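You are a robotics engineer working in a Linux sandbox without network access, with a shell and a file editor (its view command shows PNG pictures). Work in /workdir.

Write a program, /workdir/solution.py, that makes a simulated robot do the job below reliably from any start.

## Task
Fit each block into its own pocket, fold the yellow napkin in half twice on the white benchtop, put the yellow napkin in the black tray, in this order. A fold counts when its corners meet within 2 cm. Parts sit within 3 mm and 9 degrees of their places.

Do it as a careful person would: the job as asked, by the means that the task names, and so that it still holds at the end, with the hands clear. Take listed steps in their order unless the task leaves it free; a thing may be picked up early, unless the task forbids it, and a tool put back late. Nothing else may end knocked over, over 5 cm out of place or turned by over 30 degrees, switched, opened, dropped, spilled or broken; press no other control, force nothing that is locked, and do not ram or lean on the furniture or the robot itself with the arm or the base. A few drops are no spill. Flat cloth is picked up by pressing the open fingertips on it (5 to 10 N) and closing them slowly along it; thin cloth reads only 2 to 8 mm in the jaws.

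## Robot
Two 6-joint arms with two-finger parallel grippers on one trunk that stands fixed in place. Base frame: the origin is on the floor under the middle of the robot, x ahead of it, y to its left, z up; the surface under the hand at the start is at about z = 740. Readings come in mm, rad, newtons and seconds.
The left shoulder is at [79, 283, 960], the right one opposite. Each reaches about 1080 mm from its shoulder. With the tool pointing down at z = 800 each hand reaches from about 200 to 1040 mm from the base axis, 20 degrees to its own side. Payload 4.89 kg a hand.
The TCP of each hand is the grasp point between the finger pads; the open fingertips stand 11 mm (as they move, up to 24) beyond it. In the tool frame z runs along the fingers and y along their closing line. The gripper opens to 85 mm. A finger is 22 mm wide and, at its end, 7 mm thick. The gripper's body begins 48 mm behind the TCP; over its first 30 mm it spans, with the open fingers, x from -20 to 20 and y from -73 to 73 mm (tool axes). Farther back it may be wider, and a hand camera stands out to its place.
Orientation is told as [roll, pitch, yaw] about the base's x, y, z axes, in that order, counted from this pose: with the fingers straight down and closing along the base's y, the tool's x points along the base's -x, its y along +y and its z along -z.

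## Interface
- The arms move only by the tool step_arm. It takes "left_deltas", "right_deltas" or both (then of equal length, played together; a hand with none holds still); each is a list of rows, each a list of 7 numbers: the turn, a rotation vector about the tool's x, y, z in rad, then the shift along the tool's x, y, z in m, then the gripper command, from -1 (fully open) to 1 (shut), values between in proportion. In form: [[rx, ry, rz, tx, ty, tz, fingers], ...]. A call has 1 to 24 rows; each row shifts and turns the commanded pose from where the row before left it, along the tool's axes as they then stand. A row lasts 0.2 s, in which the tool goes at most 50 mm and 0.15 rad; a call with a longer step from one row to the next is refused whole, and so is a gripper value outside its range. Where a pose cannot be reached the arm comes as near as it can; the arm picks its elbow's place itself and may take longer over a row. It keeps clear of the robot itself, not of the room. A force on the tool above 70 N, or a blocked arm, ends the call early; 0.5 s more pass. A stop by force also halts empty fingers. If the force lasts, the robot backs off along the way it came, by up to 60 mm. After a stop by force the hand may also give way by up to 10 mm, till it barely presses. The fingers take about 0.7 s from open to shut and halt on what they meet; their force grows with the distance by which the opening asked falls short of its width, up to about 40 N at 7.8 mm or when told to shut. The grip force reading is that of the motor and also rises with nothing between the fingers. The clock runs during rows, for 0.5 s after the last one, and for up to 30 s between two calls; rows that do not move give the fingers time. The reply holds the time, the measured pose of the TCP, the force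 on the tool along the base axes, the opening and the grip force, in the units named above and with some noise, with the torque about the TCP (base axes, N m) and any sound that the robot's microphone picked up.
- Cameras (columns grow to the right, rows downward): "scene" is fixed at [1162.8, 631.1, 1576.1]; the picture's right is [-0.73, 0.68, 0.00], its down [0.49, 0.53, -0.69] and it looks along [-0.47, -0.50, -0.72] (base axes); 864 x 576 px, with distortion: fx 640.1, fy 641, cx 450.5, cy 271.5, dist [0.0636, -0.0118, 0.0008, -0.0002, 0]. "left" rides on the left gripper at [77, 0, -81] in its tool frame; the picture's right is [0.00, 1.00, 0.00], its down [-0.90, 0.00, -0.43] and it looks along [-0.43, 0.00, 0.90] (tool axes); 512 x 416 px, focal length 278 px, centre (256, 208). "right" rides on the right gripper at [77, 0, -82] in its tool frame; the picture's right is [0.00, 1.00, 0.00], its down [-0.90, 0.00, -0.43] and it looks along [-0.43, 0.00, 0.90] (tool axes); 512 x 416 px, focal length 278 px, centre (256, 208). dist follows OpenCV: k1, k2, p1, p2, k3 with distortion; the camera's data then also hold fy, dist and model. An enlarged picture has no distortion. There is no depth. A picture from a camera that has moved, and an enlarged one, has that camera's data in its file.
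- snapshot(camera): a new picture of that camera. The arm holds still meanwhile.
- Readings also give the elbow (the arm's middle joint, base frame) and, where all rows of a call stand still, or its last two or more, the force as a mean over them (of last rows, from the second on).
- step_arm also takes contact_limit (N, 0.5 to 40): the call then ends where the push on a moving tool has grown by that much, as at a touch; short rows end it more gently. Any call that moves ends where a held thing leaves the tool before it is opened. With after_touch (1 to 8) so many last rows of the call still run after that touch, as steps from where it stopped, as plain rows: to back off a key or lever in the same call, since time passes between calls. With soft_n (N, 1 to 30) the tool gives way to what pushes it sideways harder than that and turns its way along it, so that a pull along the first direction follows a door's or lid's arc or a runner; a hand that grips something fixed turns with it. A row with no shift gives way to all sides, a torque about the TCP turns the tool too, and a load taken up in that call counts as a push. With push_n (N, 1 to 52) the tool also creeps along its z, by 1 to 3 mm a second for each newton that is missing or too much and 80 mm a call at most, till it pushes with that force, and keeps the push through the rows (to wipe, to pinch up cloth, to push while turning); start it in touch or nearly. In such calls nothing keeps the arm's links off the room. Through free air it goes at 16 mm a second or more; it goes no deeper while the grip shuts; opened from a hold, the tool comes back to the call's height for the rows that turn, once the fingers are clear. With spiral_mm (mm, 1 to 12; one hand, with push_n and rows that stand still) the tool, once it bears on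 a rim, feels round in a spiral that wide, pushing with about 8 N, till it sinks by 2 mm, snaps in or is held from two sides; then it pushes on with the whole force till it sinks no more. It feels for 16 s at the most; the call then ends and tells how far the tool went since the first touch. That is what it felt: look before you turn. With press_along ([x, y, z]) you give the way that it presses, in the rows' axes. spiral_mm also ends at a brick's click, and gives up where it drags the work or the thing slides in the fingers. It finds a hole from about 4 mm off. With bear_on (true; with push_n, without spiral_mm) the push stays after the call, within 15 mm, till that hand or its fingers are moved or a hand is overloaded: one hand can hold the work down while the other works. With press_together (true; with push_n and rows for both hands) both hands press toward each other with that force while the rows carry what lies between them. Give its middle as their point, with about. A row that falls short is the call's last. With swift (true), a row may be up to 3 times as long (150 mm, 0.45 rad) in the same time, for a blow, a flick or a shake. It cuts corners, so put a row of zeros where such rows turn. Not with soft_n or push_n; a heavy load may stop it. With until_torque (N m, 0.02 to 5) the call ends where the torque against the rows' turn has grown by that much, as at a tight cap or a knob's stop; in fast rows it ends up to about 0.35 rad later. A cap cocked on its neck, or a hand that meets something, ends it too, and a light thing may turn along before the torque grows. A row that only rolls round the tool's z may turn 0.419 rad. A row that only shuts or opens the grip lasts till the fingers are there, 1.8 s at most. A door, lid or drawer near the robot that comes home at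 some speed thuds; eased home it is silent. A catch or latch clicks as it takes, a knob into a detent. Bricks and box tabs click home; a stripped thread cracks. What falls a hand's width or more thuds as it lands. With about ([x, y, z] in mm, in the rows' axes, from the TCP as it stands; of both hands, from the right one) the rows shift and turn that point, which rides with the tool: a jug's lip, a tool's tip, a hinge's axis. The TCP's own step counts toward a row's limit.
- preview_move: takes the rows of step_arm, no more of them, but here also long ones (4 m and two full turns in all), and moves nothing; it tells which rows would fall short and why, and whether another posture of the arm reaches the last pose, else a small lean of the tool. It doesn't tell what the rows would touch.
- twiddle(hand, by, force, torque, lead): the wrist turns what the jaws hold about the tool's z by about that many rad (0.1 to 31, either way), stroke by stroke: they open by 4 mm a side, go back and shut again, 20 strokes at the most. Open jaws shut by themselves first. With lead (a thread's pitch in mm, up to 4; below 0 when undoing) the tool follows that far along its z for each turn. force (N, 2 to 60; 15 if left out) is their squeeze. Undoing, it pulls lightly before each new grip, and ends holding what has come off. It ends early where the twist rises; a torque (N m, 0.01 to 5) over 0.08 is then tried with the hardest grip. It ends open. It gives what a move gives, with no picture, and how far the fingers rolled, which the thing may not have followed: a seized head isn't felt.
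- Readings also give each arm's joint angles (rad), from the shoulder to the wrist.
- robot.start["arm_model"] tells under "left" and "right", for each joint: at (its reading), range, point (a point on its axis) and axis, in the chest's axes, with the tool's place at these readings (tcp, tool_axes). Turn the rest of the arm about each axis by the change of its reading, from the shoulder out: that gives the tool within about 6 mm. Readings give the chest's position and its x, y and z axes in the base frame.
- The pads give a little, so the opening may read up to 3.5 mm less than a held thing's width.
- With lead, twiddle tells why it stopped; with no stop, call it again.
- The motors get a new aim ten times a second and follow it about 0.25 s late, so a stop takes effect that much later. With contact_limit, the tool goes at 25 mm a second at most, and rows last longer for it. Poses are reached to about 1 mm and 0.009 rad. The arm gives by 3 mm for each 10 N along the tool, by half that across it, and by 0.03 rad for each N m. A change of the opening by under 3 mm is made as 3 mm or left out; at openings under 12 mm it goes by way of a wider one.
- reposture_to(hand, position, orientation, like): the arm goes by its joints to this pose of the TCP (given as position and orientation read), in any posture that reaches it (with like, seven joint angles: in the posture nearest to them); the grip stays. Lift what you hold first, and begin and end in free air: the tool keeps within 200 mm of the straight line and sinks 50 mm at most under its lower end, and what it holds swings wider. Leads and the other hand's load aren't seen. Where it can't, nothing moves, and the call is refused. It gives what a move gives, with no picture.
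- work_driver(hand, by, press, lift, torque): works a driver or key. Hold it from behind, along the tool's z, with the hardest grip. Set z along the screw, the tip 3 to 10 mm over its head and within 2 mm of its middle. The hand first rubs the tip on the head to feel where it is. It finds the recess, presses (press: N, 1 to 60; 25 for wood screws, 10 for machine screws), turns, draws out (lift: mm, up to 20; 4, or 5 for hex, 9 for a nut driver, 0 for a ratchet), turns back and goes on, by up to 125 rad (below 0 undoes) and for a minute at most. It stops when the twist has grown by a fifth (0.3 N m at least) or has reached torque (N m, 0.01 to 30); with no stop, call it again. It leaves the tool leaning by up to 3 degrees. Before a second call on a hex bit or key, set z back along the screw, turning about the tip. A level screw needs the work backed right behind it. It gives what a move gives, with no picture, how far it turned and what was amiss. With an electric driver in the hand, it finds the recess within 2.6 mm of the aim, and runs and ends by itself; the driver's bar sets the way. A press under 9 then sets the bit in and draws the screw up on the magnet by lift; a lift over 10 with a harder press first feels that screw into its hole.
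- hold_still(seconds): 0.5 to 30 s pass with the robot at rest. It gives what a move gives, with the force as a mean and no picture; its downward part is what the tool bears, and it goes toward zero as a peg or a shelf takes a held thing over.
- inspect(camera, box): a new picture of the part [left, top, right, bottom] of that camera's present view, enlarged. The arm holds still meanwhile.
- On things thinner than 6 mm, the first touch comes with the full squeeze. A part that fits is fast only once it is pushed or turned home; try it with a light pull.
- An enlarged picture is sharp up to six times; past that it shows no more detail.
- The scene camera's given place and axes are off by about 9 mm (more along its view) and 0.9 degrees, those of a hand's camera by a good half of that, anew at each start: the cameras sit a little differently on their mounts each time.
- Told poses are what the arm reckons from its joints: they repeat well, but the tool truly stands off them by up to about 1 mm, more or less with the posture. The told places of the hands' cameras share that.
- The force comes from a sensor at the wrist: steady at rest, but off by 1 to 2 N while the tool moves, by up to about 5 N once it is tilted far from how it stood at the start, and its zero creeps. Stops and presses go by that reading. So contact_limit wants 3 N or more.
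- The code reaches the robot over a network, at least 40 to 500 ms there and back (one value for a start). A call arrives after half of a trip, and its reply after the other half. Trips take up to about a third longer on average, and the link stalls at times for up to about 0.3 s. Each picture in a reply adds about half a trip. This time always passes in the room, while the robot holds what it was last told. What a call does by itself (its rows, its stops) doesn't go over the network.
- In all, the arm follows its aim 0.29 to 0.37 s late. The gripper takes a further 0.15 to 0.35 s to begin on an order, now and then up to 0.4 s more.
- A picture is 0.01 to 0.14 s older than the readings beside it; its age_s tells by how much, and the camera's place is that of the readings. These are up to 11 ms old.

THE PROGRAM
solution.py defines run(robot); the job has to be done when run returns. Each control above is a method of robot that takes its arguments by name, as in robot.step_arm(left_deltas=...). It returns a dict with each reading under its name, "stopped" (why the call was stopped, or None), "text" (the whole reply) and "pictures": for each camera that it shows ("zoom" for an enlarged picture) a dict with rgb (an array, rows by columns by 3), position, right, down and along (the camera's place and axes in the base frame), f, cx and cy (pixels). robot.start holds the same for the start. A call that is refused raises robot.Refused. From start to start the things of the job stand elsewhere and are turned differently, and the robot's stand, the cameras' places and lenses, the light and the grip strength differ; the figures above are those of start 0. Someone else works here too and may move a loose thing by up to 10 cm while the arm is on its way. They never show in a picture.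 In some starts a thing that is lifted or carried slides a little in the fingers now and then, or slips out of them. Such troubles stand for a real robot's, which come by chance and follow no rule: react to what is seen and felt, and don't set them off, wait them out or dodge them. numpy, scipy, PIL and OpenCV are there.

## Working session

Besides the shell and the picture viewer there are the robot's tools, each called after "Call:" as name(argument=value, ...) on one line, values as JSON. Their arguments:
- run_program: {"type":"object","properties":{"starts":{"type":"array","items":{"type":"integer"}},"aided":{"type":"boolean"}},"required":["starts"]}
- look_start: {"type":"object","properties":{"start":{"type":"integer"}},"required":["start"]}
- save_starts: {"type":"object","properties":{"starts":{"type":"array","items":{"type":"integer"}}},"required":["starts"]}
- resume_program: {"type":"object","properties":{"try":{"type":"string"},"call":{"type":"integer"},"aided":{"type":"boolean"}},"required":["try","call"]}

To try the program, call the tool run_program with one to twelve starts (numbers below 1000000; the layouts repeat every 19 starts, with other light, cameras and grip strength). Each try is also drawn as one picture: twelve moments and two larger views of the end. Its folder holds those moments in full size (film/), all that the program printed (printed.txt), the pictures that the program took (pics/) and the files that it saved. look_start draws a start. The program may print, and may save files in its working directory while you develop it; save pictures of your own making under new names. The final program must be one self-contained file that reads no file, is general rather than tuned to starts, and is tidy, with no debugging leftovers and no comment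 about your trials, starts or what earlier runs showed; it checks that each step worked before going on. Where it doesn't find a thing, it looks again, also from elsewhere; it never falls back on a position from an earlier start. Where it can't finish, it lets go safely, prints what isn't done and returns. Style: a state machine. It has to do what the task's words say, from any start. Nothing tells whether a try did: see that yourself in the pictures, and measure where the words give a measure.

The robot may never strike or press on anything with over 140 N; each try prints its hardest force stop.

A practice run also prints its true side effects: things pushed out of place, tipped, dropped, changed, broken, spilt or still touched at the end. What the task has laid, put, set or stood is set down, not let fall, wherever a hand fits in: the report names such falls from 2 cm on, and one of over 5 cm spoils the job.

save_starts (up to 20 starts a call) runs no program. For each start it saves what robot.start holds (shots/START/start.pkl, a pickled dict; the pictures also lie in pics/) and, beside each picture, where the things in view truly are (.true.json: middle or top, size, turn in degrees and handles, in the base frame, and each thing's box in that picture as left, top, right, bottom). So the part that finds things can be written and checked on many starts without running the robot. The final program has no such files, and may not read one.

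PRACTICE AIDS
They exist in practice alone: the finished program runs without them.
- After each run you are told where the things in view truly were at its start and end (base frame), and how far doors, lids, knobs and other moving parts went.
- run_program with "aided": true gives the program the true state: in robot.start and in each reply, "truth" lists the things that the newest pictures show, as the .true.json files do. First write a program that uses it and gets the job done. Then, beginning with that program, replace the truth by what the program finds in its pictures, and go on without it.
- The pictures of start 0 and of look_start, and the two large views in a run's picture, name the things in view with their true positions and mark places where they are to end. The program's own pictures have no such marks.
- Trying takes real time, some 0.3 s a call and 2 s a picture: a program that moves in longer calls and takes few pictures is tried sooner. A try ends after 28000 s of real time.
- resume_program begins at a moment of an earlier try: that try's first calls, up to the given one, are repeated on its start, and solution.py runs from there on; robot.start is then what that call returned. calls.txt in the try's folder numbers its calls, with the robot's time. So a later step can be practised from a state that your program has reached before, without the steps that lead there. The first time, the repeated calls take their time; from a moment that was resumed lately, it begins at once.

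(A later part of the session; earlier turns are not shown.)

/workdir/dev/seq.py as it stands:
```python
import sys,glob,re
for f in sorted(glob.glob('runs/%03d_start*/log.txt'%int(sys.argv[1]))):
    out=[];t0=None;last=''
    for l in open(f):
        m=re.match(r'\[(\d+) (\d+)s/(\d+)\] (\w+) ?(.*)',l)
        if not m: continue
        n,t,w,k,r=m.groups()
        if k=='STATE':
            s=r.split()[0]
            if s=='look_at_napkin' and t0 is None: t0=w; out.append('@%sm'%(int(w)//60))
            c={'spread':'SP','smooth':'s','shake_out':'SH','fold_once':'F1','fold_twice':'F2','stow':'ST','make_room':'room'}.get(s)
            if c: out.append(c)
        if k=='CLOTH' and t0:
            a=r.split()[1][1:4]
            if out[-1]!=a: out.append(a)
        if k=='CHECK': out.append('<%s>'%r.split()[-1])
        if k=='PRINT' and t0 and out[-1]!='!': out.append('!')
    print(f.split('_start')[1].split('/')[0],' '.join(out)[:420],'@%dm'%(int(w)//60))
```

Call:
run_program(starts=[100,119,103,122,108,95,102,111,109,98,106,113], aided=true)

```text
start 100: the program ran to its end; ended at 1849 s after 903 calls; force stops 10, the hardest at 70 N; side effects: none; picture: runs/086_start100/film.png
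truly, at the start (base frame, mm): block board middle [712.0, 170.0, 750.0], turned 179.0 degrees; square block middle [273.0, 109.0, 761.0], turned 13.0 degrees; round block middle [459.0, 83.0, 761.0], turned 120.0 degrees; hexagonal block middle [398.0, 334.0, 761.0], turned 124.0 degrees; triangular block middle [338.0, 54.0, 761.0], turned -58.0 degrees; oblong block middle [328.0, -7.0, 761.0], turned -22.0 degrees; half-round block middle [262.0, 196.0, 761.0], turned 167.0 degrees; pentagonal block middle [383.0, 488.0, 761.0], turned -90.0 degrees; oval block middle [334.0, 259.0, 761.0], turned 21.0 degrees; trapezoid block middle [329.0, 120.0, 761.0], turned 78.0 degrees; yellow napkin middle [517.0, -167.0, 762.0], its own corners [[509.0, -72.0, 741.0], [464.0, -155.0, 741.0], [586.0, -299.0, 741.0], [590.0, -95.0, 742.0]], 28% lying open; white benchtop top [575.0, -100.0, 740.0], turned -90.0 degrees; kit tray top [420.0, -435.0, 744.0], turned -90.0 degrees; black tray middle [420.0, -435.0, 755.0], turned -90.0 degrees
truly, at the end (base frame, mm): block board middle [712.0, 170.0, 750.0], turned 179.0 degrees; square block middle [767.0, 114.0, 768.0], turned 0.0 degrees; round block middle [712.0, 114.0, 768.0], turned 121.0 degrees; hexagonal block middle [655.0, 115.0, 768.0], turned 119.0 degrees; triangular block middle [773.0, 172.0, 768.0], turned -60.0 degrees; oblong block middle [712.0, 170.0, 768.0], turned -1.0 degrees; half-round block middle [656.0, 170.0, 768.0], turned 179.0 degrees; pentagonal block middle [771.0, 225.0, 768.0], turned -107.0 degrees; oval block middle [712.0, 226.0, 768.0], turned -1.0 degrees; trapezoid block middle [657.0, 227.0, 768.0], turned 179.0 degrees; yellow napkin middle [445.0, 1.0, 743.0], its own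 corners [[612.0, 167.0, 743.0], [285.0, 152.0, 750.0], [281.0, -163.0, 741.0], [579.0, -129.0, 742.0]], 90% lying open; white benchtop top [575.0, -100.0, 740.0], turned -90.0 degrees; kit tray top [420.0, -435.0, 744.0], turned -90.0 degrees; black tray middle [420.0, -435.0, 755.0], turned -90.0 degrees

start 119: the program ran to its end; ended at 1123 s after 543 calls; force stops 4, the hardest at 70 N; side effects: none; picture: runs/086_start119/film.png
truly, at the start (base frame, mm): block board middle [712.0, 170.0, 750.0], turned 179.0 degrees; square block middle [273.0, 109.0, 761.0], turned 13.0 degrees; round block middle [459.0, 83.0, 761.0], turned 120.0 degrees; hexagonal block middle [398.0, 334.0, 761.0], turned 124.0 degrees; triangular block middle [338.0, 54.0, 761.0], turned -58.0 degrees; half-round block middle [262.0, 196.0, 761.0], turned 167.0 degrees; pentagonal block middle [383.0, 488.0, 761.0], turned -90.0 degrees; oval block middle [334.0, 259.0, 761.0], turned 21.0 degrees; trapezoid block middle [329.0, 120.0, 761.0], turned 78.0 degrees; yellow napkin middle [517.0, -167.0, 762.0], its own corners [[509.0, -72.0, 741.0], [464.0, -155.0, 741.0], [586.0, -299.0, 741.0], [590.0, -95.0, 742.0]], 28% lying open; white benchtop top [575.0, -100.0, 740.0], turned -90.0 degrees; kit tray top [420.0, -435.0, 744.0], turned -90.0 degrees; black tray middle [420.0, -435.0, 755.0], turned -90.0 degrees
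truly, at the end (base frame, mm): block board middle [712.0, 170.0, 750.0], turned 179.0 degrees; square block middle [767.0, 114.0, 768.0], turned -1.0 degrees; round block middle [711.0, 114.0, 768.0], turned 129.0 degrees; hexagonal block middle [655.0, 115.0, 768.0], turned 120.0 degrees; triangular block middle [772.0, 172.0, 768.0], turned -60.0 degrees; oblong block middle [712.0, 170.0, 768.0], turned -1.0 degrees; half-round block middle [655.0, 170.0, 768.0], turned 179.0 degrees; pentagonal block middle [770.0, 224.0, 768.0], turned -109.0 degrees; oval block middle [713.0, 226.0, 768.0], turned -1.0 degrees; trapezoid block middle [657.0, 227.0, 768.0], turned 180.0 degrees; yellow napkin middle [414.0, -448.0, 750.0], its own corners [[338.0, -490.0, 745.0], [362.0, -528.0, 746.0], [357.0, -528.0, 745.0], [364.0, -527.0, 745.0]], 24% lying open; white benchtop top [575.0, -100.0, 740.0], turned -90.0 degrees; kit tray top [420.0, -435.0, 744.0], turned -90.0 degrees; black tray middle [420.0, -435.0, 755.0], turned -90.0 degrees

start 103: the program ran to its end; ended at 1842 s after 852 calls; force stops 4, the hardest at 70 N; side effects: none; picture: runs/086_start103/film.png
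truly, at the start (base frame, mm): block board middle [607.0, 133.0, 750.0], turned -93.0 degrees; square block middle [393.0, 206.0, 761.0], turned -105.0 degrees; round block middle [374.0, 33.0, 761.0], turned 29.0 degrees; hexagonal block middle [463.0, 261.0, 761.0], turned 90.0 degrees; triangular block middle [399.0, 97.0, 761.0], turned -51.0 degrees; oblong block middle [467.0, 102.0, 761.0], turned 22.0 degrees; half-round block middle [504.0, -14.0, 761.0], turned -50.0 degrees; pentagonal block middle [306.0, 191.0, 761.0], turned -150.0 degrees; oval block middle [499.0, 345.0, 761.0], turned 52.0 degrees; trapezoid block middle [554.0, 402.0, 761.0], turned 91.0 degrees; yellow napkin middle [544.0, -230.0, 761.0], its own corners [[520.0, -143.0, 740.0], [470.0, -244.0, 741.0], [606.0, -360.0, 741.0], [575.0, -145.0, 741.0]], 28% lying open; white benchtop top [625.0, -150.0, 740.0], turned -90.0 degrees; kit tray top [470.0, -485.0, 744.0], turned -90.0 degrees; black tray middle [470.0, -485.0, 755.0], turned -90.0 degrees
truly, at the end (base frame, mm): block board middle [607.0, 134.0, 750.0], turned -93.0 degrees; square block middle [666.0, 186.0, 768.0], turned -93.0 degrees; round block middle [664.0, 131.0, 768.0], turned 39.0 degrees; hexagonal block middle [660.0, 75.0, 768.0], turned 87.0 degrees; triangular block middle [615.0, 189.0, 768.0], turned -93.0 degrees; oblong block middle [607.0, 133.0, 768.0], turned 87.0 degrees; half-round block middle [605.0, 78.0, 768.0], turned -93.0 degrees; pentagonal block middle [555.0, 191.0, 768.0], turned -165.0 degrees; oval block middle [552.0, 136.0, 768.0], turned 88.0 degrees; trapezoid block middle [549.0, 81.0, 768.0], turned -93.0 degrees; yellow napkin middle [454.0, -166.0, 744.0], its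 own corners [[299.0, 1.0, 745.0], [602.0, -28.0, 741.0], [599.0, -279.0, 744.0], [316.0, -295.0, 741.0]], 81% lying open; white benchtop top [625.0, -150.0, 740.0], turned -90.0 degrees; kit tray top [470.0, -485.0, 744.0], turned -90.0 degrees; black tray middle [470.0, -485.0, 755.0], turned -90.0 degrees

start 122: the program ran to its end; ended at 1847 s after 816 calls; force stops 4, the hardest at 70 N; side effects: none; picture: runs/086_start122/film.png
truly, at the start (base frame, mm): block board middle [607.0, 134.0, 750.0], turned -93.0 degrees; square block middle [393.0, 207.0, 761.0], turned -105.0 degrees; round block middle [374.0, 33.0, 761.0], turned 29.0 degrees; hexagonal block middle [463.0, 261.0, 761.0], turned 90.0 degrees; triangular block middle [398.0, 97.0, 761.0], turned -51.0 degrees; oblong block middle [467.0, 102.0, 761.0], turned 22.0 degrees; half-round block middle [504.0, -14.0, 761.0], turned -50.0 degrees; pentagonal block middle [306.0, 191.0, 761.0], turned -150.0 degrees; oval block middle [499.0, 345.0, 761.0], turned 52.0 degrees; trapezoid block middle [554.0, 403.0, 761.0], turned 91.0 degrees; yellow napkin middle [544.0, -230.0, 761.0], its own corners [[520.0, -142.0, 740.0], [470.0, -244.0, 741.0], [606.0, -360.0, 741.0], [575.0, -145.0, 741.0]], 28% lying open; white benchtop top [625.0, -150.0, 740.0], turned -90.0 degrees; kit tray top [470.0, -485.0, 744.0], turned -90.0 degrees; black tray middle [470.0, -485.0, 755.0], turned -90.0 degrees
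truly, at the end (base frame, mm): block board middle [607.0, 134.0, 750.0], turned -93.0 degrees; round block middle [663.0, 130.0, 768.0], turned 22.0 degrees; hexagonal block middle [661.0, 74.0, 768.0], turned 88.0 degrees; oblong block middle [607.0, 133.0, 768.0], turned 87.0 degrees; half-round block middle [605.0, 78.0, 768.0], turned -92.0 degrees; pentagonal block middle [554.0, 190.0, 768.0], turned -164.0 degrees; oval block middle [552.0, 136.0, 768.0], turned 88.0 degrees; trapezoid block middle [548.0, 80.0, 768.0], turned -93.0 degrees; yellow napkin middle [479.0, -154.0, 744.0], its own corners [[571.0, -281.0, 747.0], [376.0, -281.0, 741.0], [325.0, 3.0, 741.0], [538.0, -25.0, 742.0]], 75% lying open; white benchtop top [625.0, -150.0, 740.0], turned -90.0 degrees; kit tray top [467.0, -485.0, 744.0], turned -89.0 degrees; black tray middle [467.0, -485.0, 755.0], turned -89.0 degrees

start 108: the program ran to its end; ended at 1929 s after 880 calls; force stops 0; side effects: none; picture: runs/086_start108/film.png
truly, at the start (base frame, mm): block board middle [714.0, 231.0, 750.0], turned 63.0 degrees; square block middle [428.0, 175.0, 761.0], turned 120.0 degrees; round block middle [495.0, 193.0, 761.0], turned 71.0 degrees; hexagonal block middle [515.0, 343.0, 761.0], turned -43.0 degrees; triangular block middle [568.0, 551.0, 761.0], turned 123.0 degrees; oblong block middle [461.0, 64.0, 761.0], turned -141.0 degrees; half-round block middle [735.0, 468.0, 761.0], turned -95.0 degrees; pentagonal block middle [760.0, 406.0, 761.0], turned -66.0 degrees; oval block middle [544.0, 406.0, 761.0], turned -179.0 degrees; trapezoid block middle [498.0, 131.0, 761.0], turned 22.0 degrees; yellow napkin middle [577.0, -39.0, 759.0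], its own corners [[571.0, 53.0, 741.0], [516.0, -38.0, 741.0], [626.0, -182.0, 741.0], [634.0, 47.0, 741.0]], 29% lying open; white benchtop top [725.0, 0.0, 740.0], turned -90.0 degrees; kit tray top [570.0, -335.0, 744.0], turned -90.0 degrees; black tray middle [570.0, -335.0, 755.0], turned -90.0 degrees
truly, at the end (base frame, mm): block board middle [714.0, 231.0, 750.0], turned 63.0 degrees; square block middle [638.0, 207.0, 768.0], turned 153.0 degrees; round block middle [663.0, 257.0, 768.0], turned 63.0 degrees; hexagonal block middle [689.0, 307.0, 768.0], turned -57.0 degrees; triangular block middle [690.0, 176.0, 768.0], turned -177.0 degrees; oblong block middle [713.0, 231.0, 768.0], turned -117.0 degrees; half-round block middle [738.0, 282.0, 768.0], turned 62.0 degrees; pentagonal block middle [740.0, 156.0, 768.0], turned -81.0 degrees; oval block middle [763.0, 207.0, 768.0], turned -117.0 degrees; trapezoid block middle [789.0, 256.0, 768.0], turned 63.0 degrees; yellow napkin middle [577.0, -57.0, 743.0], its own corners [[413.0, 107.0, 743.0], [717.0, 91.0, 741.0], [745.0, -216.0, 749.0], [420.0, -225.0, 741.0]], 91% lying open; white benchtop top [725.0, 0.0, 740.0], turned -90.0 degrees; kit tray top [571.0, -365.0, 744.0], turned -90.0 degrees; black tray middle [571.0, -365.0, 755.0], turned -90.0 degrees

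start 95: the program ran to its end; ended at 1645 s after 756 calls; force stops 0; side effects: none; picture: runs/086_start95/film.png
truly, at the start (base frame, mm): block board middle [870.0, 206.0, 750.0], turned -166.0 degrees; square block middle [629.0, 130.0, 761.0], turned -89.0 degrees; round block middle [719.0, 278.0, 761.0], turned -158.0 degrees; hexagonal block middle [887.0, 413.0, 761.0], turned 33.0 degrees; triangular block middle [674.0, 456.0, 761.0], turned -155.0 degrees; oblong block middle [701.0, 374.0, 761.0], turned 34.0 degrees; half-round block middle [745.0, 428.0, 761.0], turned -150.0 degrees; pentagonal block middle [680.0, 546.0, 761.0], turned 10.0 degrees; oval block middle [622.0, 239.0, 761.0], turned -18.0 degrees; trapezoid block middle [799.0, 361.0, 761.0], turned -156.0 degrees; yellow napkin middle [798.0, -49.0, 760.0], its own corners [[791.0, 41.0, 741.0], [737.0, -65.0, 741.0], [842.0, -188.0, 741.0], [879.0, 5.0, 741.0]], 28% lying open; white benchtop top [925.0, 0.0, 740.0], turned -90.0 degrees; kit tray top [770.0, -335.0, 744.0], turned -90.0 degrees; black tray middle [770.0, -335.0, 755.0], turned -90.0 degrees
truly, at the end (base frame, mm): block board middle [869.0, 210.0, 750.0], turned -166.0 degrees; square block middle [937.0, 169.0, 768.0], turned -76.0 degrees; round block middle [883.0, 156.0, 768.0], turned -165.0 degrees; hexagonal block middle [829.0, 142.0, 768.0], turned 14.0 degrees; triangular block middle [925.0, 219.0, 768.0], turned -166.0 degrees; oblong block middle [870.0, 210.0, 768.0], turned 15.0 degrees; half-round block middle [815.0, 196.0, 768.0], turned -166.0 degrees; pentagonal block middle [911.0, 280.0, 768.0], turned -23.0 degrees; oval block middle [856.0, 265.0,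 768.0], turned 14.0 degrees; trapezoid block middle [802.0, 251.0, 768.0], turned -167.0 degrees; yellow napkin middle [770.0, -332.0, 751.0], its own corners [[699.0, -256.0, 745.0], [715.0, -354.0, 744.0], [700.0, -312.0, 744.0], [702.0, -251.0, 746.0]], 24% lying open; white benchtop top [925.0, 0.0, 740.0], turned -90.0 degrees; kit tray top [774.0, -329.0, 744.0], turned -90.0 degrees

start 102: the program ran to its end; ended at 943 s after 417 calls; force stops 1, the hardest at 70 N; side effects: none; picture: runs/086_start102/film.png
truly, at the start (base frame, mm): block board middle [807.0, 142.0, 750.0], turned 11.0 degrees; square block middle [705.0, 505.0, 761.0], turned -92.0 degrees; round block middle [740.0, 284.0, 761.0], turned -125.0 degrees; hexagonal block middle [590.0, 395.0, 761.0], turned -86.0 degrees; triangular block middle [658.0, 424.0, 761.0], turned -137.0 degrees; oblong block middle [661.0, 339.0, 761.0], turned 58.0 degrees; half-round block middle [672.0, 145.0, 761.0], turned -122.0 degrees; pentagonal block middle [579.0, 226.0, 761.0], turned 58.0 degrees; oval block middle [641.0, 510.0, 761.0], turned -21.0 degrees; trapezoid block middle [862.0, 371.0, 761.0], turned 106.0 degrees; yellow napkin middle [761.0, -118.0, 763.0], its own corners [[722.0, -28.0, 741.0], [724.0, -135.0, 740.0], [879.0, -197.0, 741.0], [762.0, -29.0, 741.0]], 27% lying open; white benchtop top [825.0, -50.0, 740.0], turned -90.0 degrees; kit tray top [670.0, -385.0, 744.0], turned -90.0 degrees; black tray middle [670.0, -385.0, 755.0], turned -90.0 degrees
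truly, at the end (base frame, mm): block board middle [806.0, 142.0, 750.0], turned 11.0 degrees; square block middle [741.0, 187.0, 768.0], turned -80.0 degrees; round block middle [795.0, 198.0, 768.0], turned -120.0 degrees; hexagonal block middle [851.0, 208.0, 768.0], turned -109.0 degrees; triangular block middle [756.0, 130.0, 768.0], turned -110.0 degrees; oblong block middle [806.0, 141.0, 768.0], turned 11.0 degrees; half-round block middle [862.0, 153.0, 768.0], turned 10.0 degrees; pentagonal block middle [759.0, 77.0, 768.0], turned 83.0 degrees; oval block middle [817.0, 87.0, 768.0], turned 10.0 degrees; trapezoid block middle [872.0, 97.0, 768.0], turned 11.0 degrees; yellow napkin middle [661.0, -392.0, 751.0], its own corners [[589.0, -364.0, 745.0], [583.0, -318.0, 747.0], [582.0, -398.0, 745.0], [592.0, -381.0, 744.0]], 23% lying open; white benchtop top [825.0, -50.0, 740.0], turned -90.0 degrees; kit tray top [666.0, -385.0, 744.0], turned -92.0 degrees; black tray middle [666.0, -385.0, 755.0], turned -92.0 degrees

start 111: the program ran to its end; ended at 1369 s after 595 calls; force stops 0; side effects: none; picture: runs/086_start111/film.png
truly, at the start (base frame, mm): block board middle [984.0, 212.0, 750.0], turned -167.0 degrees; square block middle [639.0, 424.0, 761.0], turned 31.0 degrees; round block middle [780.0, 490.0, 761.0], turned -23.0 degrees; hexagonal block middle [709.0, 484.0, 761.0], turned -105.0 degrees; triangular block middle [677.0, 184.0, 761.0], turned 51.0 degrees; oblong block middle [797.0, 103.0, 761.0], turned -97.0 degrees; half-round block middle [652.0, 88.0, 761.0], turned 31.0 degrees; pentagonal block middle [782.0, 328.0, 761.0], turned 129.0 degrees; oval block middle [671.0, 347.0,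 761.0], turned 4.0 degrees; trapezoid block middle [696.0, 249.0, 761.0], turned -75.0 degrees; yellow napkin middle [874.0, -107.0, 759.0], its own corners [[879.0, -15.0, 741.0], [828.0, -71.0, 741.0], [921.0, -231.0, 741.0], [940.0, -30.0, 741.0]], 30% lying open; white benchtop top [925.0, -50.0, 740.0], turned -90.0 degrees; kit tray top [770.0, -385.0, 744.0], turned -90.0 degrees
truly, at the end (base frame, mm): block board middle [983.0, 211.0, 750.0], turned -166.0 degrees; square block middle [1050.0, 170.0, 768.0], turned 14.0 degrees; round block middle [997.0, 157.0, 768.0], turned -29.0 degrees; hexagonal block middle [942.0, 143.0, 768.0], turned -106.0 degrees; triangular block middle [1033.0, 226.0, 768.0], turned 73.0 degrees; oblong block middle [983.0, 211.0, 768.0], turned -166.0 degrees; half-round block middle [929.0, 197.0, 768.0], turned -167.0 degrees; pentagonal block middle [1023.0, 278.0, 768.0], turned 121.0 degrees; oval block middle [970.0, 266.0, 768.0], turned 13.0 degrees; trapezoid block middle [915.0, 252.0, 768.0], turned -166.0 degrees; yellow napkin middle [765.0, -385.0, 747.0], its own corners [[692.0, -309.0, 758.0], [700.0, -323.0, 744.0], [689.0, -305.0, 745.0], [692.0, -309.0, 746.0]], 27% lying open; white benchtop top [925.0, -50.0, 740.0], turned -90.0 degrees; kit tray top [770.0, -385.0, 744.0], turned -90.0 degrees

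start 109: the program ran to its end; ended at 1265 s after 618 calls; force stops 0; side effects: none; picture: runs/086_start109/film.png
truly, at the start (base frame, mm): block board middle [858.0, 168.0, 750.0], turned -88.0 degrees; square block middle [1018.0, 222.0, 761.0], turned -111.0 degrees; round block middle [876.0, -22.0, 761.0], turned -63.0 degrees; hexagonal block middle [824.0, 342.0, 761.0], turned -179.0 degrees; triangular block middle [659.0, 202.0, 761.0], turned -172.0 degrees; oblong block middle [656.0, 345.0, 761.0], turned 115.0 degrees; half-round block middle [795.0, 38.0, 761.0], turned -142.0 degrees; pentagonal block middle [711.0, 292.0, 761.0], turned 144.0 degrees; oval block middle [664.0, 74.0, 761.0], turned -101.0 degrees; trapezoid block middle [720.0, -53.0, 761.0], turned 161.0 degrees; yellow napkin middle [835.0, -177.0, 761.0], its own corners [[791.0, -96.0, 741.0], [775.0, -188.0, 741.0], [946.0, -256.0, 741.0], [842.0, -91.0, 741.0]], 30% lying open; white benchtop top [925.0, -150.0, 740.0], turned -90.0 degrees; kit tray top [770.0, -485.0, 744.0], turned -90.0 degrees; black tray middle [770.0, -485.0, 755.0], turned -90.0 degrees
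truly, at the end (base frame, mm): block board middle [857.0, 168.0, 750.0], turned -88.0 degrees; square block middle [911.0, 225.0, 768.0], turned -89.0 degrees; round block middle [912.0, 169.0, 768.0], turned -72.0 degrees; hexagonal block middle [914.0, 113.0, 768.0], turned 150.0 degrees; triangular block middle [853.0, 219.0, 768.0], turned 151.0 degrees; oblong block middle [856.0, 168.0, 768.0], turned 92.0 degrees; half-round block middle [859.0, 112.0, 768.0], turned -89.0 degrees; pentagonal block middle [798.0, 222.0, 768.0], turned 128.0 degrees; oval block middle [800.0, 166.0, 768.0], turned -88.0 degrees; trapezoid block middle [802.0, 109.0, 768.0], turned -88.0 degrees; yellow napkin middle [761.0, -484.0, 748.0], its own corners [[680.0, -410.0, 745.0], [682.0, -407.0, 747.0], [682.0, -410.0, 748.0], [719.0, -449.0, 744.0]], 24% lying open; white benchtop top [925.0, -150.0, 740.0], turned -90.0 degrees; kit tray top [770.0, -485.0, 744.0], turned -90.0 degrees

start 98: the program ran to its end; ended at 811 s after 412 calls; force stops 0; side effects: none; picture: runs/086_start98/film.png
truly, at the start (base frame, mm): block board middle [728.0, 160.0, 750.0], turned 175.0 degrees; square block middle [740.0, 416.0, 761.0], turned 175.0 degrees; round block middle [557.0, 255.0, 761.0], turned 80.0 degrees; hexagonal block middle [770.0, -46.0, 761.0], turned -119.0 degrees; triangular block middle [692.0, 20.0, 761.0], turned 94.0 degrees; oblong block middle [702.0, 314.0, 761.0], turned 21.0 degrees; half-round block middle [518.0, 179.0, 761.0], turned 49.0 degrees; pentagonal block middle [827.0, 318.0, 761.0], turned -179.0 degrees; oval block middle [568.0, -62.0, 761.0], turned 104.0 degrees; trapezoid block middle [765.0, 296.0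, 761.0], turned 71.0 degrees; yellow napkin middle [768.0, -153.0, 761.0], its own corners [[741.0, -73.0, 741.0], [708.0, -155.0, 741.0], [823.0, -317.0, 741.0], [816.0, -55.0, 741.0]], 32% lying open; white benchtop top [825.0, -150.0, 740.0], turned -90.0 degrees; kit tray top [670.0, -485.0, 744.0], turned -90.0 degrees; black tray middle [670.0, -485.0, 755.0], turned -90.0 degrees
truly, at the end (base frame, mm): block board middle [728.0, 160.0, 750.0], turned 175.0 degrees; square block middle [780.0, 99.0, 768.0], turned 175.0 degrees; round block middle [723.0, 104.0, 768.0], turned 84.0 degrees; hexagonal block middle [668.0, 109.0, 768.0], turned -125.0 degrees; triangular block middle [780.0, 158.0, 768.0], turned 55.0 degrees; oblong block middle [728.0, 160.0, 768.0], turned -5.0 degrees; half-round block middle [672.0, 163.0, 768.0], turned 175.0 degrees; pentagonal block middle [789.0, 210.0, 768.0], turned 175.0 degrees; oval block middle [732.0, 216.0, 768.0], turned 175.0 degrees; trapezoid block middle [677.0, 220.0, 768.0], turned 175.0 degrees; yellow napkin middle [665.0, -487.0, 746.0], its own corners [[583.0, -414.0, 746.0], [589.0, -408.0, 746.0], [586.0, -411.0, 753.0], [581.0, -414.0, 745.0]], 27% lying open; white benchtop top [825.0, -150.0, 740.0], turned -90.0 degrees; kit tray top [670.0, -485.0, 744.0], turned -90.0 degrees; black tray middle [670.0, -485.0, 755.0], turned -90.0 degrees

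start 106: the program ran to its end; ended at 1866 s after 758 calls; force stops 0; side effects: none; picture: runs/086_start106/film.png
truly, at the start (base frame, mm): block board middle [1011.0, 255.0, 750.0], turned -12.0 degrees; square block middle [775.0, 447.0, 761.0], turned -3.0 degrees; round block middle [647.0, 406.0, 761.0], turned 53.0 degrees; hexagonal block middle [851.0, 119.0, 761.0], turned 133.0 degrees; triangular block middle [704.0, 307.0, 761.0], turned 25.0 degrees; oblong block middle [728.0, 103.0, 761.0], turned 106.0 degrees; half-round block middle [887.0, 493.0, 761.0], turned -172.0 degrees; pentagonal block middle [953.0, 530.0, 761.0], turned 119.0 degrees; oval block middle [736.0, 213.0, 761.0], turned -4.0 degrees; trapezoid block middle [720.0, 558.0, 761.0], turned 100.0 degrees; yellow napkin middle [821.0, -66.0, 760.0], its own corners [[768.0, 3.0, 741.0], [772.0, -103.0, 741.0], [882.0, -180.0, 741.0], [850.0, 36.0, 741.0]], 26% lying open; white benchtop top [925.0, 0.0, 740.0], turned -90.0 degrees; kit tray top [770.0, -335.0, 744.0], turned -90.0 degrees; black tray middle [770.0, -335.0, 755.0], turned -90.0 degrees
truly, at the end (base frame, mm): block board middle [1009.0, 256.0, 750.0], turned -13.0 degrees; square block middle [967.0, 323.0, 768.0], turned -12.0 degrees; round block middle [1022.0, 310.0, 768.0], turned 55.0 degrees; hexagonal block middle [1077.0, 298.0, 768.0], turned 167.0 degrees; triangular block middle [956.0, 273.0, 768.0], turned -12.0 degrees; oblong block middle [1010.0, 256.0, 768.0], turned 168.0 degrees; half-round block middle [1065.0, 245.0, 768.0], turned -13.0 degrees; pentagonal block middle [941.0, 213.0, 768.0], turned 132.0 degrees; oval block middle [997.0, 202.0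, 768.0], turned -11.0 degrees; trapezoid block middle [1053.0, 189.0, 768.0], turned -13.0 degrees; yellow napkin middle [839.0, 40.0, 747.0], its own corners [[800.0, 232.0, 741.0], [729.0, 79.0, 754.0], [893.0, -156.0, 741.0], [721.0, -10.0, 748.0]], 41% lying open; white benchtop top [925.0, 0.0, 740.0], turned -90.0 degrees; kit tray top [770.0, -335.0, 744.0], turned -90.0 degrees

start 113: the program ran to its end; ended at 1643 s after 681 calls; force stops 0; side effects: none; picture: runs/086_start113/film.png
truly, at the start (base frame, mm): block board middle [813.0, 282.0, 750.0], turned -45.0 degrees; square block middle [586.0, 479.0, 761.0], turned -133.0 degrees; round block middle [665.0, 469.0, 761.0], turned 106.0 degrees; hexagonal block middle [623.0, 58.0, 761.0], turned -32.0 degrees; triangular block middle [536.0, 263.0, 761.0], turned -118.0 degrees; oblong block middle [664.0, 263.0, 761.0], turned 93.0 degrees; half-round block middle [665.0, 179.0, 761.0], turned -87.0 degrees; pentagonal block middle [866.0, 51.0, 761.0], turned 38.0 degrees; oval block middle [538.0, 14.0, 761.0], turned -71.0 degrees; trapezoid block middle [529.0, 413.0, 761.0], turned 5.0 degrees; yellow napkin middle [741.0, -171.0, 762.0], its own corners [[708.0, -99.0, 741.0], [670.0, -184.0, 741.0], [769.0, -288.0, 741.0], [782.0, -109.0, 741.0]], 26% lying open; white benchtop top [825.0, -100.0, 740.0], turned -90.0 degrees; kit tray top [670.0, -435.0, 744.0], turned -90.0 degrees
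truly, at the end (base frame, mm): block board middle [809.0, 288.0, 750.0], turned -49.0 degrees; square block middle [816.0, 367.0, 768.0], turned -139.0 degrees; round block middle [852.0, 325.0, 768.0], turned 105.0 degrees; hexagonal block middle [889.0, 282.0, 768.0], turned -49.0 degrees; triangular block middle [773.0, 326.0, 768.0], turned -169.0 degrees; oblong block middle [809.0, 288.0, 768.0], turned 130.0 degrees; half-round block middle [847.0, 246.0, 768.0], turned -49.0 degrees; pentagonal block middle [730.0, 296.0, 768.0], turned 23.0 degrees; oval block middle [767.0, 252.0, 768.0], turned -48.0 degrees; trapezoid block middle [804.0, 209.0, 768.0], turned -49.0 degrees; yellow napkin middle [664.0, -436.0, 751.0], its own corners [[613.0, -360.0, 745.0], [589.0, -366.0, 749.0], [598.0, -431.0, 745.0], [590.0, -357.0, 756.0]], 25% lying open; white benchtop top [825.0, -100.0, 740.0], turned -90.0 degrees; kit tray top [670.0, -435.0, 744.0], turned -90.0 degrees; black tray middle [670.0, -435.0, 755.0], turned -90.0 degrees
```

```bash
cd /workdir; python3 dev/seq.py 086 | cut -c1-700; for s in 100 119 103 122 108 95 102 111 109 98 106 113; do echo "== $s"; grep -E "CHECK|FACES|PRINT|GAPS (stow|check_q|check_t)|FAR" runs/086_start$s/log.txt | sed 's/^\[\([0-9]*\)[^]]*\]/\1/; s/GAPS \([a-z_]*\) \[[^]]*\]/G \1/; s/right //; s/ pitch/p/' | cut -c1-100 | tr '\n' '|' ; echo; done
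```

```text
100 @5m .27 SP .78 s .78 s .87 s .9 s SP .8 s .82 s .84 s SP .76 s .89 s .93 s .96 s F1 .47 <17> SP .76 s .77 SP .75 s .92 s .94 s F1 .48 <5> F2 .45 .24 <0> SH .28 SP .38 SP .73 s .91 s .93 s .94 s F1 .47 <13> F2 .44 .25 <0> SH .31 SP .41 SP .69 s .73 SP .74 s .86 s .87 s .86 s .86 s ! @56m
102 @6m .26 room .25 SP .79 s .83 s .84 s SP .76 s .87 s .93 s .93 s F1 .47 <17> F2 .46 F2 .45 .23 <0> ST .23 .22 <0> ! @23m
103 @4m .26 SP .56 SP .31 SP .34 SP .3 SH ! .3 SP .38 SP .76 SP .75 s .82 s .88 s .94 s .95 s F1 ! .28 SP .33 SP .77 s .77 SP .8 s .85 s .89 s .89 s .92 s F1 ! .3 SP .33 SP .48 SP .71 s .71 SP .69 s .69 SP .65 SP .69 s .69 SP .77 ! @56m
106 @7m .25 SP .27 SP ! .27 SP .3 SP .63 SP .84 SP .75 s .9 s .93 s .93 s .94 s F1 .48 <6> F2 .45 .23 <0> ST .24 .22 <0> SH .3 SP .56 SP ! .56 SP .74 s .92 s .93 s F1 .48 <21> F2 .44 SP .44 SP .36 SH .27 SP .38 ! @58m
108 @5m .27 room .27 SP .67 SP .31 SP .56 SP .65 SP .71 SP .69 s .69 SP .76 s .89 s .94 s F1 .48 <5> F2 .44 SP .55 SP .77 s .8 s SP .75 s .91 s .93 s F1 .46 <14> F2 .47 .23 <0> ST .23 .22 <0> SH .33 room .33 SP .58 SP .75 s .86 s .91 s .92 s .93 s .93 s .93 s SP .75 s .83 s .85 s .85 s .87 s ! @58m
109 @4m .28 SP .8 s .9 s .93 s .95 s F1 .47 <20> F2 .45 SP .43 SP .45 SP ! .46 SP ! .48 SH .36 SP .47 SP .84 s .84 s SP .77 s .79 s .88 s .92 s F1 .48 <16> F2 .46 .23 <0> ST .23 .24 <0> ! @37m
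111 @5m .28 SP .42 SP .84 s .93 s .95 s F1 .48 <18> F2 .46 .23 <0> ST .24 ST .23 <0> SH .43 SP ! .36 SP .43 SP .74 s .9 s .91 s .93 s F1 .47 <16> F2 .46 .23 <0> ST .23 ST .23 .24 <0> ! @36m
113 @7m .25 SP .58 SP .79 s .79 s SP .75 s .76 SP .32 SP .66 SP .76 s .88 s .93 s F1 .47 <4> F2 .42 SP .33 SP .51 SP .29 SP .82 SP .8 s .93 s .94 s .95 s F1 .48 <14> F2 .47 .23 <78> ST .24 .23 <0> ! @49m
119 @5m .26 SP ! .72 SP .32 SP .44 SP .81 s .81 s SP .79 s .86 s .92 s .95 s F1 .48 <4> F2 .42 .24 <0> ST .23 ST .2 .23 <0> ! @29m
122 @4m .26 SP .33 SP .73 SP .75 s .75 SP .79 s .86 s .93 s .94 s F1 ! .19 SP .26 SP .68 SP .74 s .74 SP ! .73 s .77 SP .8 s .88 s .89 s .93 s F1 ! .27 SP .5 SP .75 s .83 s .84 s .93 s F1 ! .27 SP .32 SP .63 SP .43 SP .71 SP .71 ! @56m
95 @5m .26 room .26 SP .83 s .88 s .89 s .91 s .9 s .91 s SP .76 s .89 s .92 s .92 s .93 s F1 .47 <31> F2 .46 .23 <0> ST .23 ST .23 .21 <0> SH .27 room .26 SP .36 SP .7 SP .76 s .84 s .89 s .91 s .91 s .9 s .92 s F1 .47 <8> F2 .46 .23 <0> ST .24 ST .24 .22 <0> ! @41m
98 @4m .3 SP .86 SP .76 s .76 SP .77 s .9 s .95 s .96 s F1 .48 <6> F2 .47 .23 <0> ST .24 ST .24 <0> ! @19m
== 100
375 CHECK half SPREAD 17|483 CHECK half TURN_HALF 5|542 FAR [668.78, -437.43] over 20.93 yaw 1.58|549 FACES 2.0p 0.85 [672.0, -749.0]|559 G check_quarter MAX 26 [[21, 3, 4], [1, 3, 0], [-4, -3, 0]]|560 CHECK quarter SHAKE_OUT 26 fur 0|702 CHECK half TURN_HALF 13|721 FAR [667.15, -439.19] over 22.7 yaw 1.57|728 FACES 2.0p 0.85 [669.0, -749.0]|738 G check_quarter MAX 18 [[3, 0, -16], [9, 2, -15], [3, 7, -16]]|739 CHECK quarter SHAKE_OUT 18 fur 0|903 PRINT Gave up at LOOK_AT_NAPKIN: the napkin is not in the tray, folded twice.|
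== 119
215 PRINT SPREAD: the left hand ended 1 mm short (stopped in row 6 (left hand): the held thing left |406 CHECK half TURN_HALF 4|465 FAR [659.15, -441.69] over 24.54 yaw 1.58|472 FACES 2.1p 0.85 [661.0, -750.0]|482 G check_quarter MAX 14 [[3, -3, 2], [11, 7, 1], [-1, -1, 0]]|483 CHECK quarter SLIDE_TO_EDGE 14 fur 0|498 G stow MAX 16 [[5, -11, 10], [-6, -5, 14], [2, -12, 8]]|499 FAR [662.28, -601.29] over 15.14 yaw 1.58|514 G stow MAX 23 [[6, -19, 9], [-5, -17, 14], [3, -18, 4]]|515 FAR [664.12, -610.99] over 24.84 yaw 1.58|522 FACES 3.6p 0.86 [666.0, -750.0]|535 G check_tray MAX 45 [[24, -38, 1], [19, -38, 0], [26, -37, 0]]|536 CHECK tray FIND_BLOCKS 45 fur 0|543 PRINT Done.|
== 103
301 PRINT SHAKE_OUT: the hand ended 335 mm short (stopped in row 3 (right hand): the held thing left|449 PRINT FOLD_ONCE: the left hand ended 244 mm short (out of reach)|615 PRINT FOLD_ONCE: the left hand ended 243 mm short (out of reach)|852 PRINT Gave up at LOOK_AT_NAPKIN: the napkin is not in the tray, folded twice.|
== 122
340 PRINT FOLD_ONCE: the left hand ended 252 mm short (out of reach)|454 PRINT SPREAD: the left hand ended 195 mm short (stopped in row 4 (left hand): the held thing lef|551 PRINT FOLD_ONCE: the left hand ended 251 mm short (out of reach)|672 PRINT FOLD_ONCE: the left hand ended 252 mm short (out of reach)|816 PRINT Gave up at LOOK_AT_NAPKIN: the napkin is not in the tray, folded twice.|
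== 108
407 CHECK half TURN_HALF 5|559 CHECK half TURN_HALF 14|584 FAR [677.59, -61.48] over 23.19 yaw -0.04|591 FACES 2.0p 0.75 [368.0, -49.0]|600 G check_quarter MAX 17 [[-3, -11, 4], [-1, 5, 1], [-1, 5, 0]]|601 CHECK quarter SLIDE_TO_EDGE 17 fur 0|629 G stow MAX 17 [[7, -3, 13], [-5, -2, 1], [-4, -1, 0]]|630 FAR [508.02, -54.6] over 23.89 yaw 0.03|637 FACES 2.8p 0.76 [368.0, -60.0]|649 G check_tray MAX 85 |650 CHECK tray SHAKE_OUT 85 fur 0|880 PRINT Gave up at LOOK_AT_NAPKIN: the napkin is not in the tray, folded twice.|
== 95
391 CHECK half TURN_HALF 31|406 FAR [882.55, -76.25] over 22.34 yaw -0.03|411 FACES 1.9p 0.85 [572.0, -68.0]|420 G check_quarter MAX 35 [[-22, -20, -1], [-10, 5, 16], [-24, -20, -4]]|421 CHECK quarter SLIDE_TO_EDGE 35 fur 0|437 G stow MAX 36 [[21, -22, -1], [-6, -13, 14], [23, -23, -4]]|438 FAR [715.46, -64.6] over 20.4 yaw 0.04|450 G stow MAX 36 [[20, -22, -1], [-7, -12, 14], [22, -24, -4]]|451 FAR [713.4, -67.22] over 22.58 yaw 0.02|456 FACES 3.3p 0.85 [572.0, -70.0]|467 G check_tray MAX 72 [[7, 27, -1], [-14, 71, 1], [27, 23, 1]]|468 CHECK tray SHAKE_OUT 72 fur 0|672 CHECK half TURN_HALF 8|687 FAR [881.26, -73.95] over 23.65 yaw -0.02|692 FACES 1.9p 0.85 [572.0, -66.0]|701 G check_quarter MAX 10 [[-4, 4, -3], [1, -3, -5], [-1, 5, 1]]|702 CHECK quarter SLIDE_TO_EDGE 10 fur 0|718 G stow MAX 12 [[-3, -4, -6], [5, 2, -5], [-5, -1, 0]]|719 FAR [719.14, -67.22] over 16.83 yaw 0.02|732 G stow MAX 13 [[0, -6, -8], [7, 2, -5], [-5, 0, -2]]|733 FAR [714.05, -67.68] over 21.95 yaw -0.0|738 FACES 3.3p 0.85 [572.0, -68.0]|749 G check_tray MAX 104 |750 CHECK tray FIND_BLOCKS 104 fur 0|756 PRINT Done.|
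== 102
330 CHECK half TURN_HALF 17|345 FAR [783.22, -140.46] over 17.69 yaw -0.02|360 FAR [777.92, -101.42] over 23.07 yaw -0.01|365 FACES 2.0p 0.86 [468.0, -99.0]|374 G check_quarter MAX 14 [[-13, 3, -5], [-3, 2, -10], [-6, 4, -3]]|375 CHECK quarter SLIDE_TO_EDGE 14 fur 0|391 G stow MAX 14 [[-2, -13, -4], [4, -3, -10], [-3, -5, -4]]|392 FAR [609.38, -98.29] over 22.55 yaw 0.03|397 FACES 2.8p 0.85 [468.0, -103.0]|409 G check_tray MAX 80 |410 CHECK tray FIND_BLOCKS 80 fur 0|417 PRINT Done.|
== 111
283 CHECK half TURN_HALF 18|298 FAR [878.49, -70.28] over 22.46 yaw 0.02|303 FACES 2.0p 0.85 [568.0, -76.0]|312 G check_quarter MAX 26 [[5, -4, 1], [5, 4, 1], [-14, -3, 17]]|313 CHECK quarter SLIDE_TO_EDGE 26 fur 0|326 G stow MAX 29 [[-3, 3, 11], [-11, 4, 7], [-9, -15, 23]]|327 FAR [712.57, -63.33] over 19.37 yaw 0.03|340 G stow MAX 27 [[-3, 5, 10], [-9, 6, 5], [-11, -14, 20]]|341 FAR [708.03, -64.1] over 23.94 yaw 0.02|346 FACES 3.2p 0.85 [568.0, -67.0]|358 G check_tray MAX 94 |359 CHECK tray SHAKE_OUT 94 fur 0|387 PRINT SPREAD: the left hand ended 173 mm short (stopped in row 1 (left hand): the held thing lef|513 CHECK half TURN_HALF 16|528 FAR [878.26, -76.54] over 22.69 yaw -0.02|533 FACES 2.0p 0.85 [568.0, -71.0]|542 G check_quarter MAX 21 [[1, 8, -19], [8, 3, -15], [-1, -7, -16]]|543 CHECK quarter SLIDE_TO_EDGE 21 fur 0|556 G stow MAX 22 [[3, -4, -21], [0, 6, -12], [0, 0, -10]]|557 FAR [710.97, -69.71] over 20.96 yaw 0.03|570 G stow MAX 22 [[8, -4, -20], [2, 6, -10], [2, 0, -10]]|571 FAR [707.76, -71.24] over 24.23 yaw 0.0|576 FACES 3.2p 0.85 [568.0, -72.0]|588 G check_tray MAX 21 [[8, -14, -14], [-3, 4, -13], [0, 0, -12]]|589 CHECK tray FIND_BLOCKS 21 fur 0|595 PRINT Done.|
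== 109
268 CHECK half TURN_HALF 20|347 PRINT SPREAD: the left hand ended 187 mm short (stopped in row 4 (hand): the held thing left the|365 PRINT SPREAD: the left hand ended 173 mm short (stopped in row 5 (left hand): the held thing lef|548 CHECK half TURN_HALF 16|563 FAR [881.68, -121.86] over 19.16 yaw 0.03|568 FACES 2.0p 0.85 [568.0, -132.0]|577 G check_quarter MAX 21 [[3, -1, 3], [1, -1, 4], [-13, -13, -3]]|578 CHECK quarter SLIDE_TO_EDGE 21 fur 0|591 G stow MAX 16 [[-8, 1, 6], [-8, -1, 7], [4, -10, 7]]|592 FAR [705.26, -117.85] over 26.55 yaw 0.05|597 FACES 3.3p 0.85 [568.0, -126.0]|610 G check_tray MAX 56 [[2, 3, 2], [2, 0, 3], [39, -39, -1]]|611 CHECK tray FIND_BLOCKS 56 fur 0|618 PRINT Done.|
== 98
328 CHECK half TURN_HALF 6|343 FAR [784.25, -133.27] over 20.64 yaw -0.03|348 FACES 2.0p 0.85 [472.0, -125.0]|357 G check_quarter MAX 8 [[5, -1, 0], [3, 2, 7], [1, 4, -1]]|358 CHECK quarter SLIDE_TO_EDGE 8 fur 0|371 G stow MAX 16 [[1, 4, 1], [-4, 1, 9], [-1, 1, -7]]|372 FAR [616.31, -128.7] over 19.63 yaw 0.03|385 G stow MAX 16 [[1, 4, 2], [-5, 1, 8], [0, 1, -7]]|386 FAR [612.47, -130.69] over 23.45 yaw -0.03|391 FACES 3.2p 0.85 [472.0, -126.0]|404 G check_tray MAX 10 [[6, 6, 0], [3, 3, 7], [-2, 0, -1]]|405 CHECK tray FIND_BLOCKS 10 fur 0|412 PRINT Done.|
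== 106
241 PRINT SPREAD: the left hand ended 178 mm short (stopped in row 5 (hand): the held thing left the|440 CHECK half TURN_HALF 6|455 FAR [877.23, -11.17] over 23.76 yaw -0.01|460 FACES 2.0p 0.85 [568.0, -9.0]|469 G check_quarter MAX 19 [[-3, 5, -2], [-5, 1, 16], [3, 3, 6]]|470 CHECK quarter SLIDE_TO_EDGE 19 fur 0|483 G stow MAX 25 [[1, -4, -10], [-4, -4, 15], [-4, 4, 3]]|484 FAR [710.22, -3.05] over 21.69 yaw 0.03|489 FACES 3.2p 0.85 [568.0, -9.0]|501 G check_tray MAX 96 |502 CHECK tray SHAKE_OUT 96 fur 0|557 PRINT SPREAD: the fingertips came to rest 31 mm over the bench|645 CHECK half TURN_HALF 21|758 PRINT Gave up at LOOK_AT_NAPKIN: the napkin is not in the tray, folded twice.|
== 113
427 CHECK half TURN_HALF 4|611 CHECK half TURN_HALF 14|626 FAR [783.49, -37.43] over 21.37 yaw -0.03|631 FACES 1.9p 0.86 [472.0, -28.0]|640 G check_quarter MAX 52 [[-1, 48, 4], [5, 52, -4], [-8, 45, 1]]|641 CHECK quarter SLIDE_TO_EDGE 52 fur 78|654 G stow MAX 44 [[-44, -3, 4], [-41, 1, -15], [-39, -10, 1]]|655 FAR [613.42, -32.54] over 22.56 yaw 0.01|660 FACES 3.5p 0.85 [472.0, -35.0]|673 G check_tray MAX 75 [[-24, -6, 4], [-15, -71, 0], [-23, 3, 11]]|674 CHECK tray FIND_BLOCKS 75 fur 0|681 PRINT Done.|
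```

```bash
cd /workdir && python3 dev/sh.py 6 310 86_95,86_102,86_98,86_106,86_109 s_stow,g_stow,s_check_t
```

```text
(no output)
```

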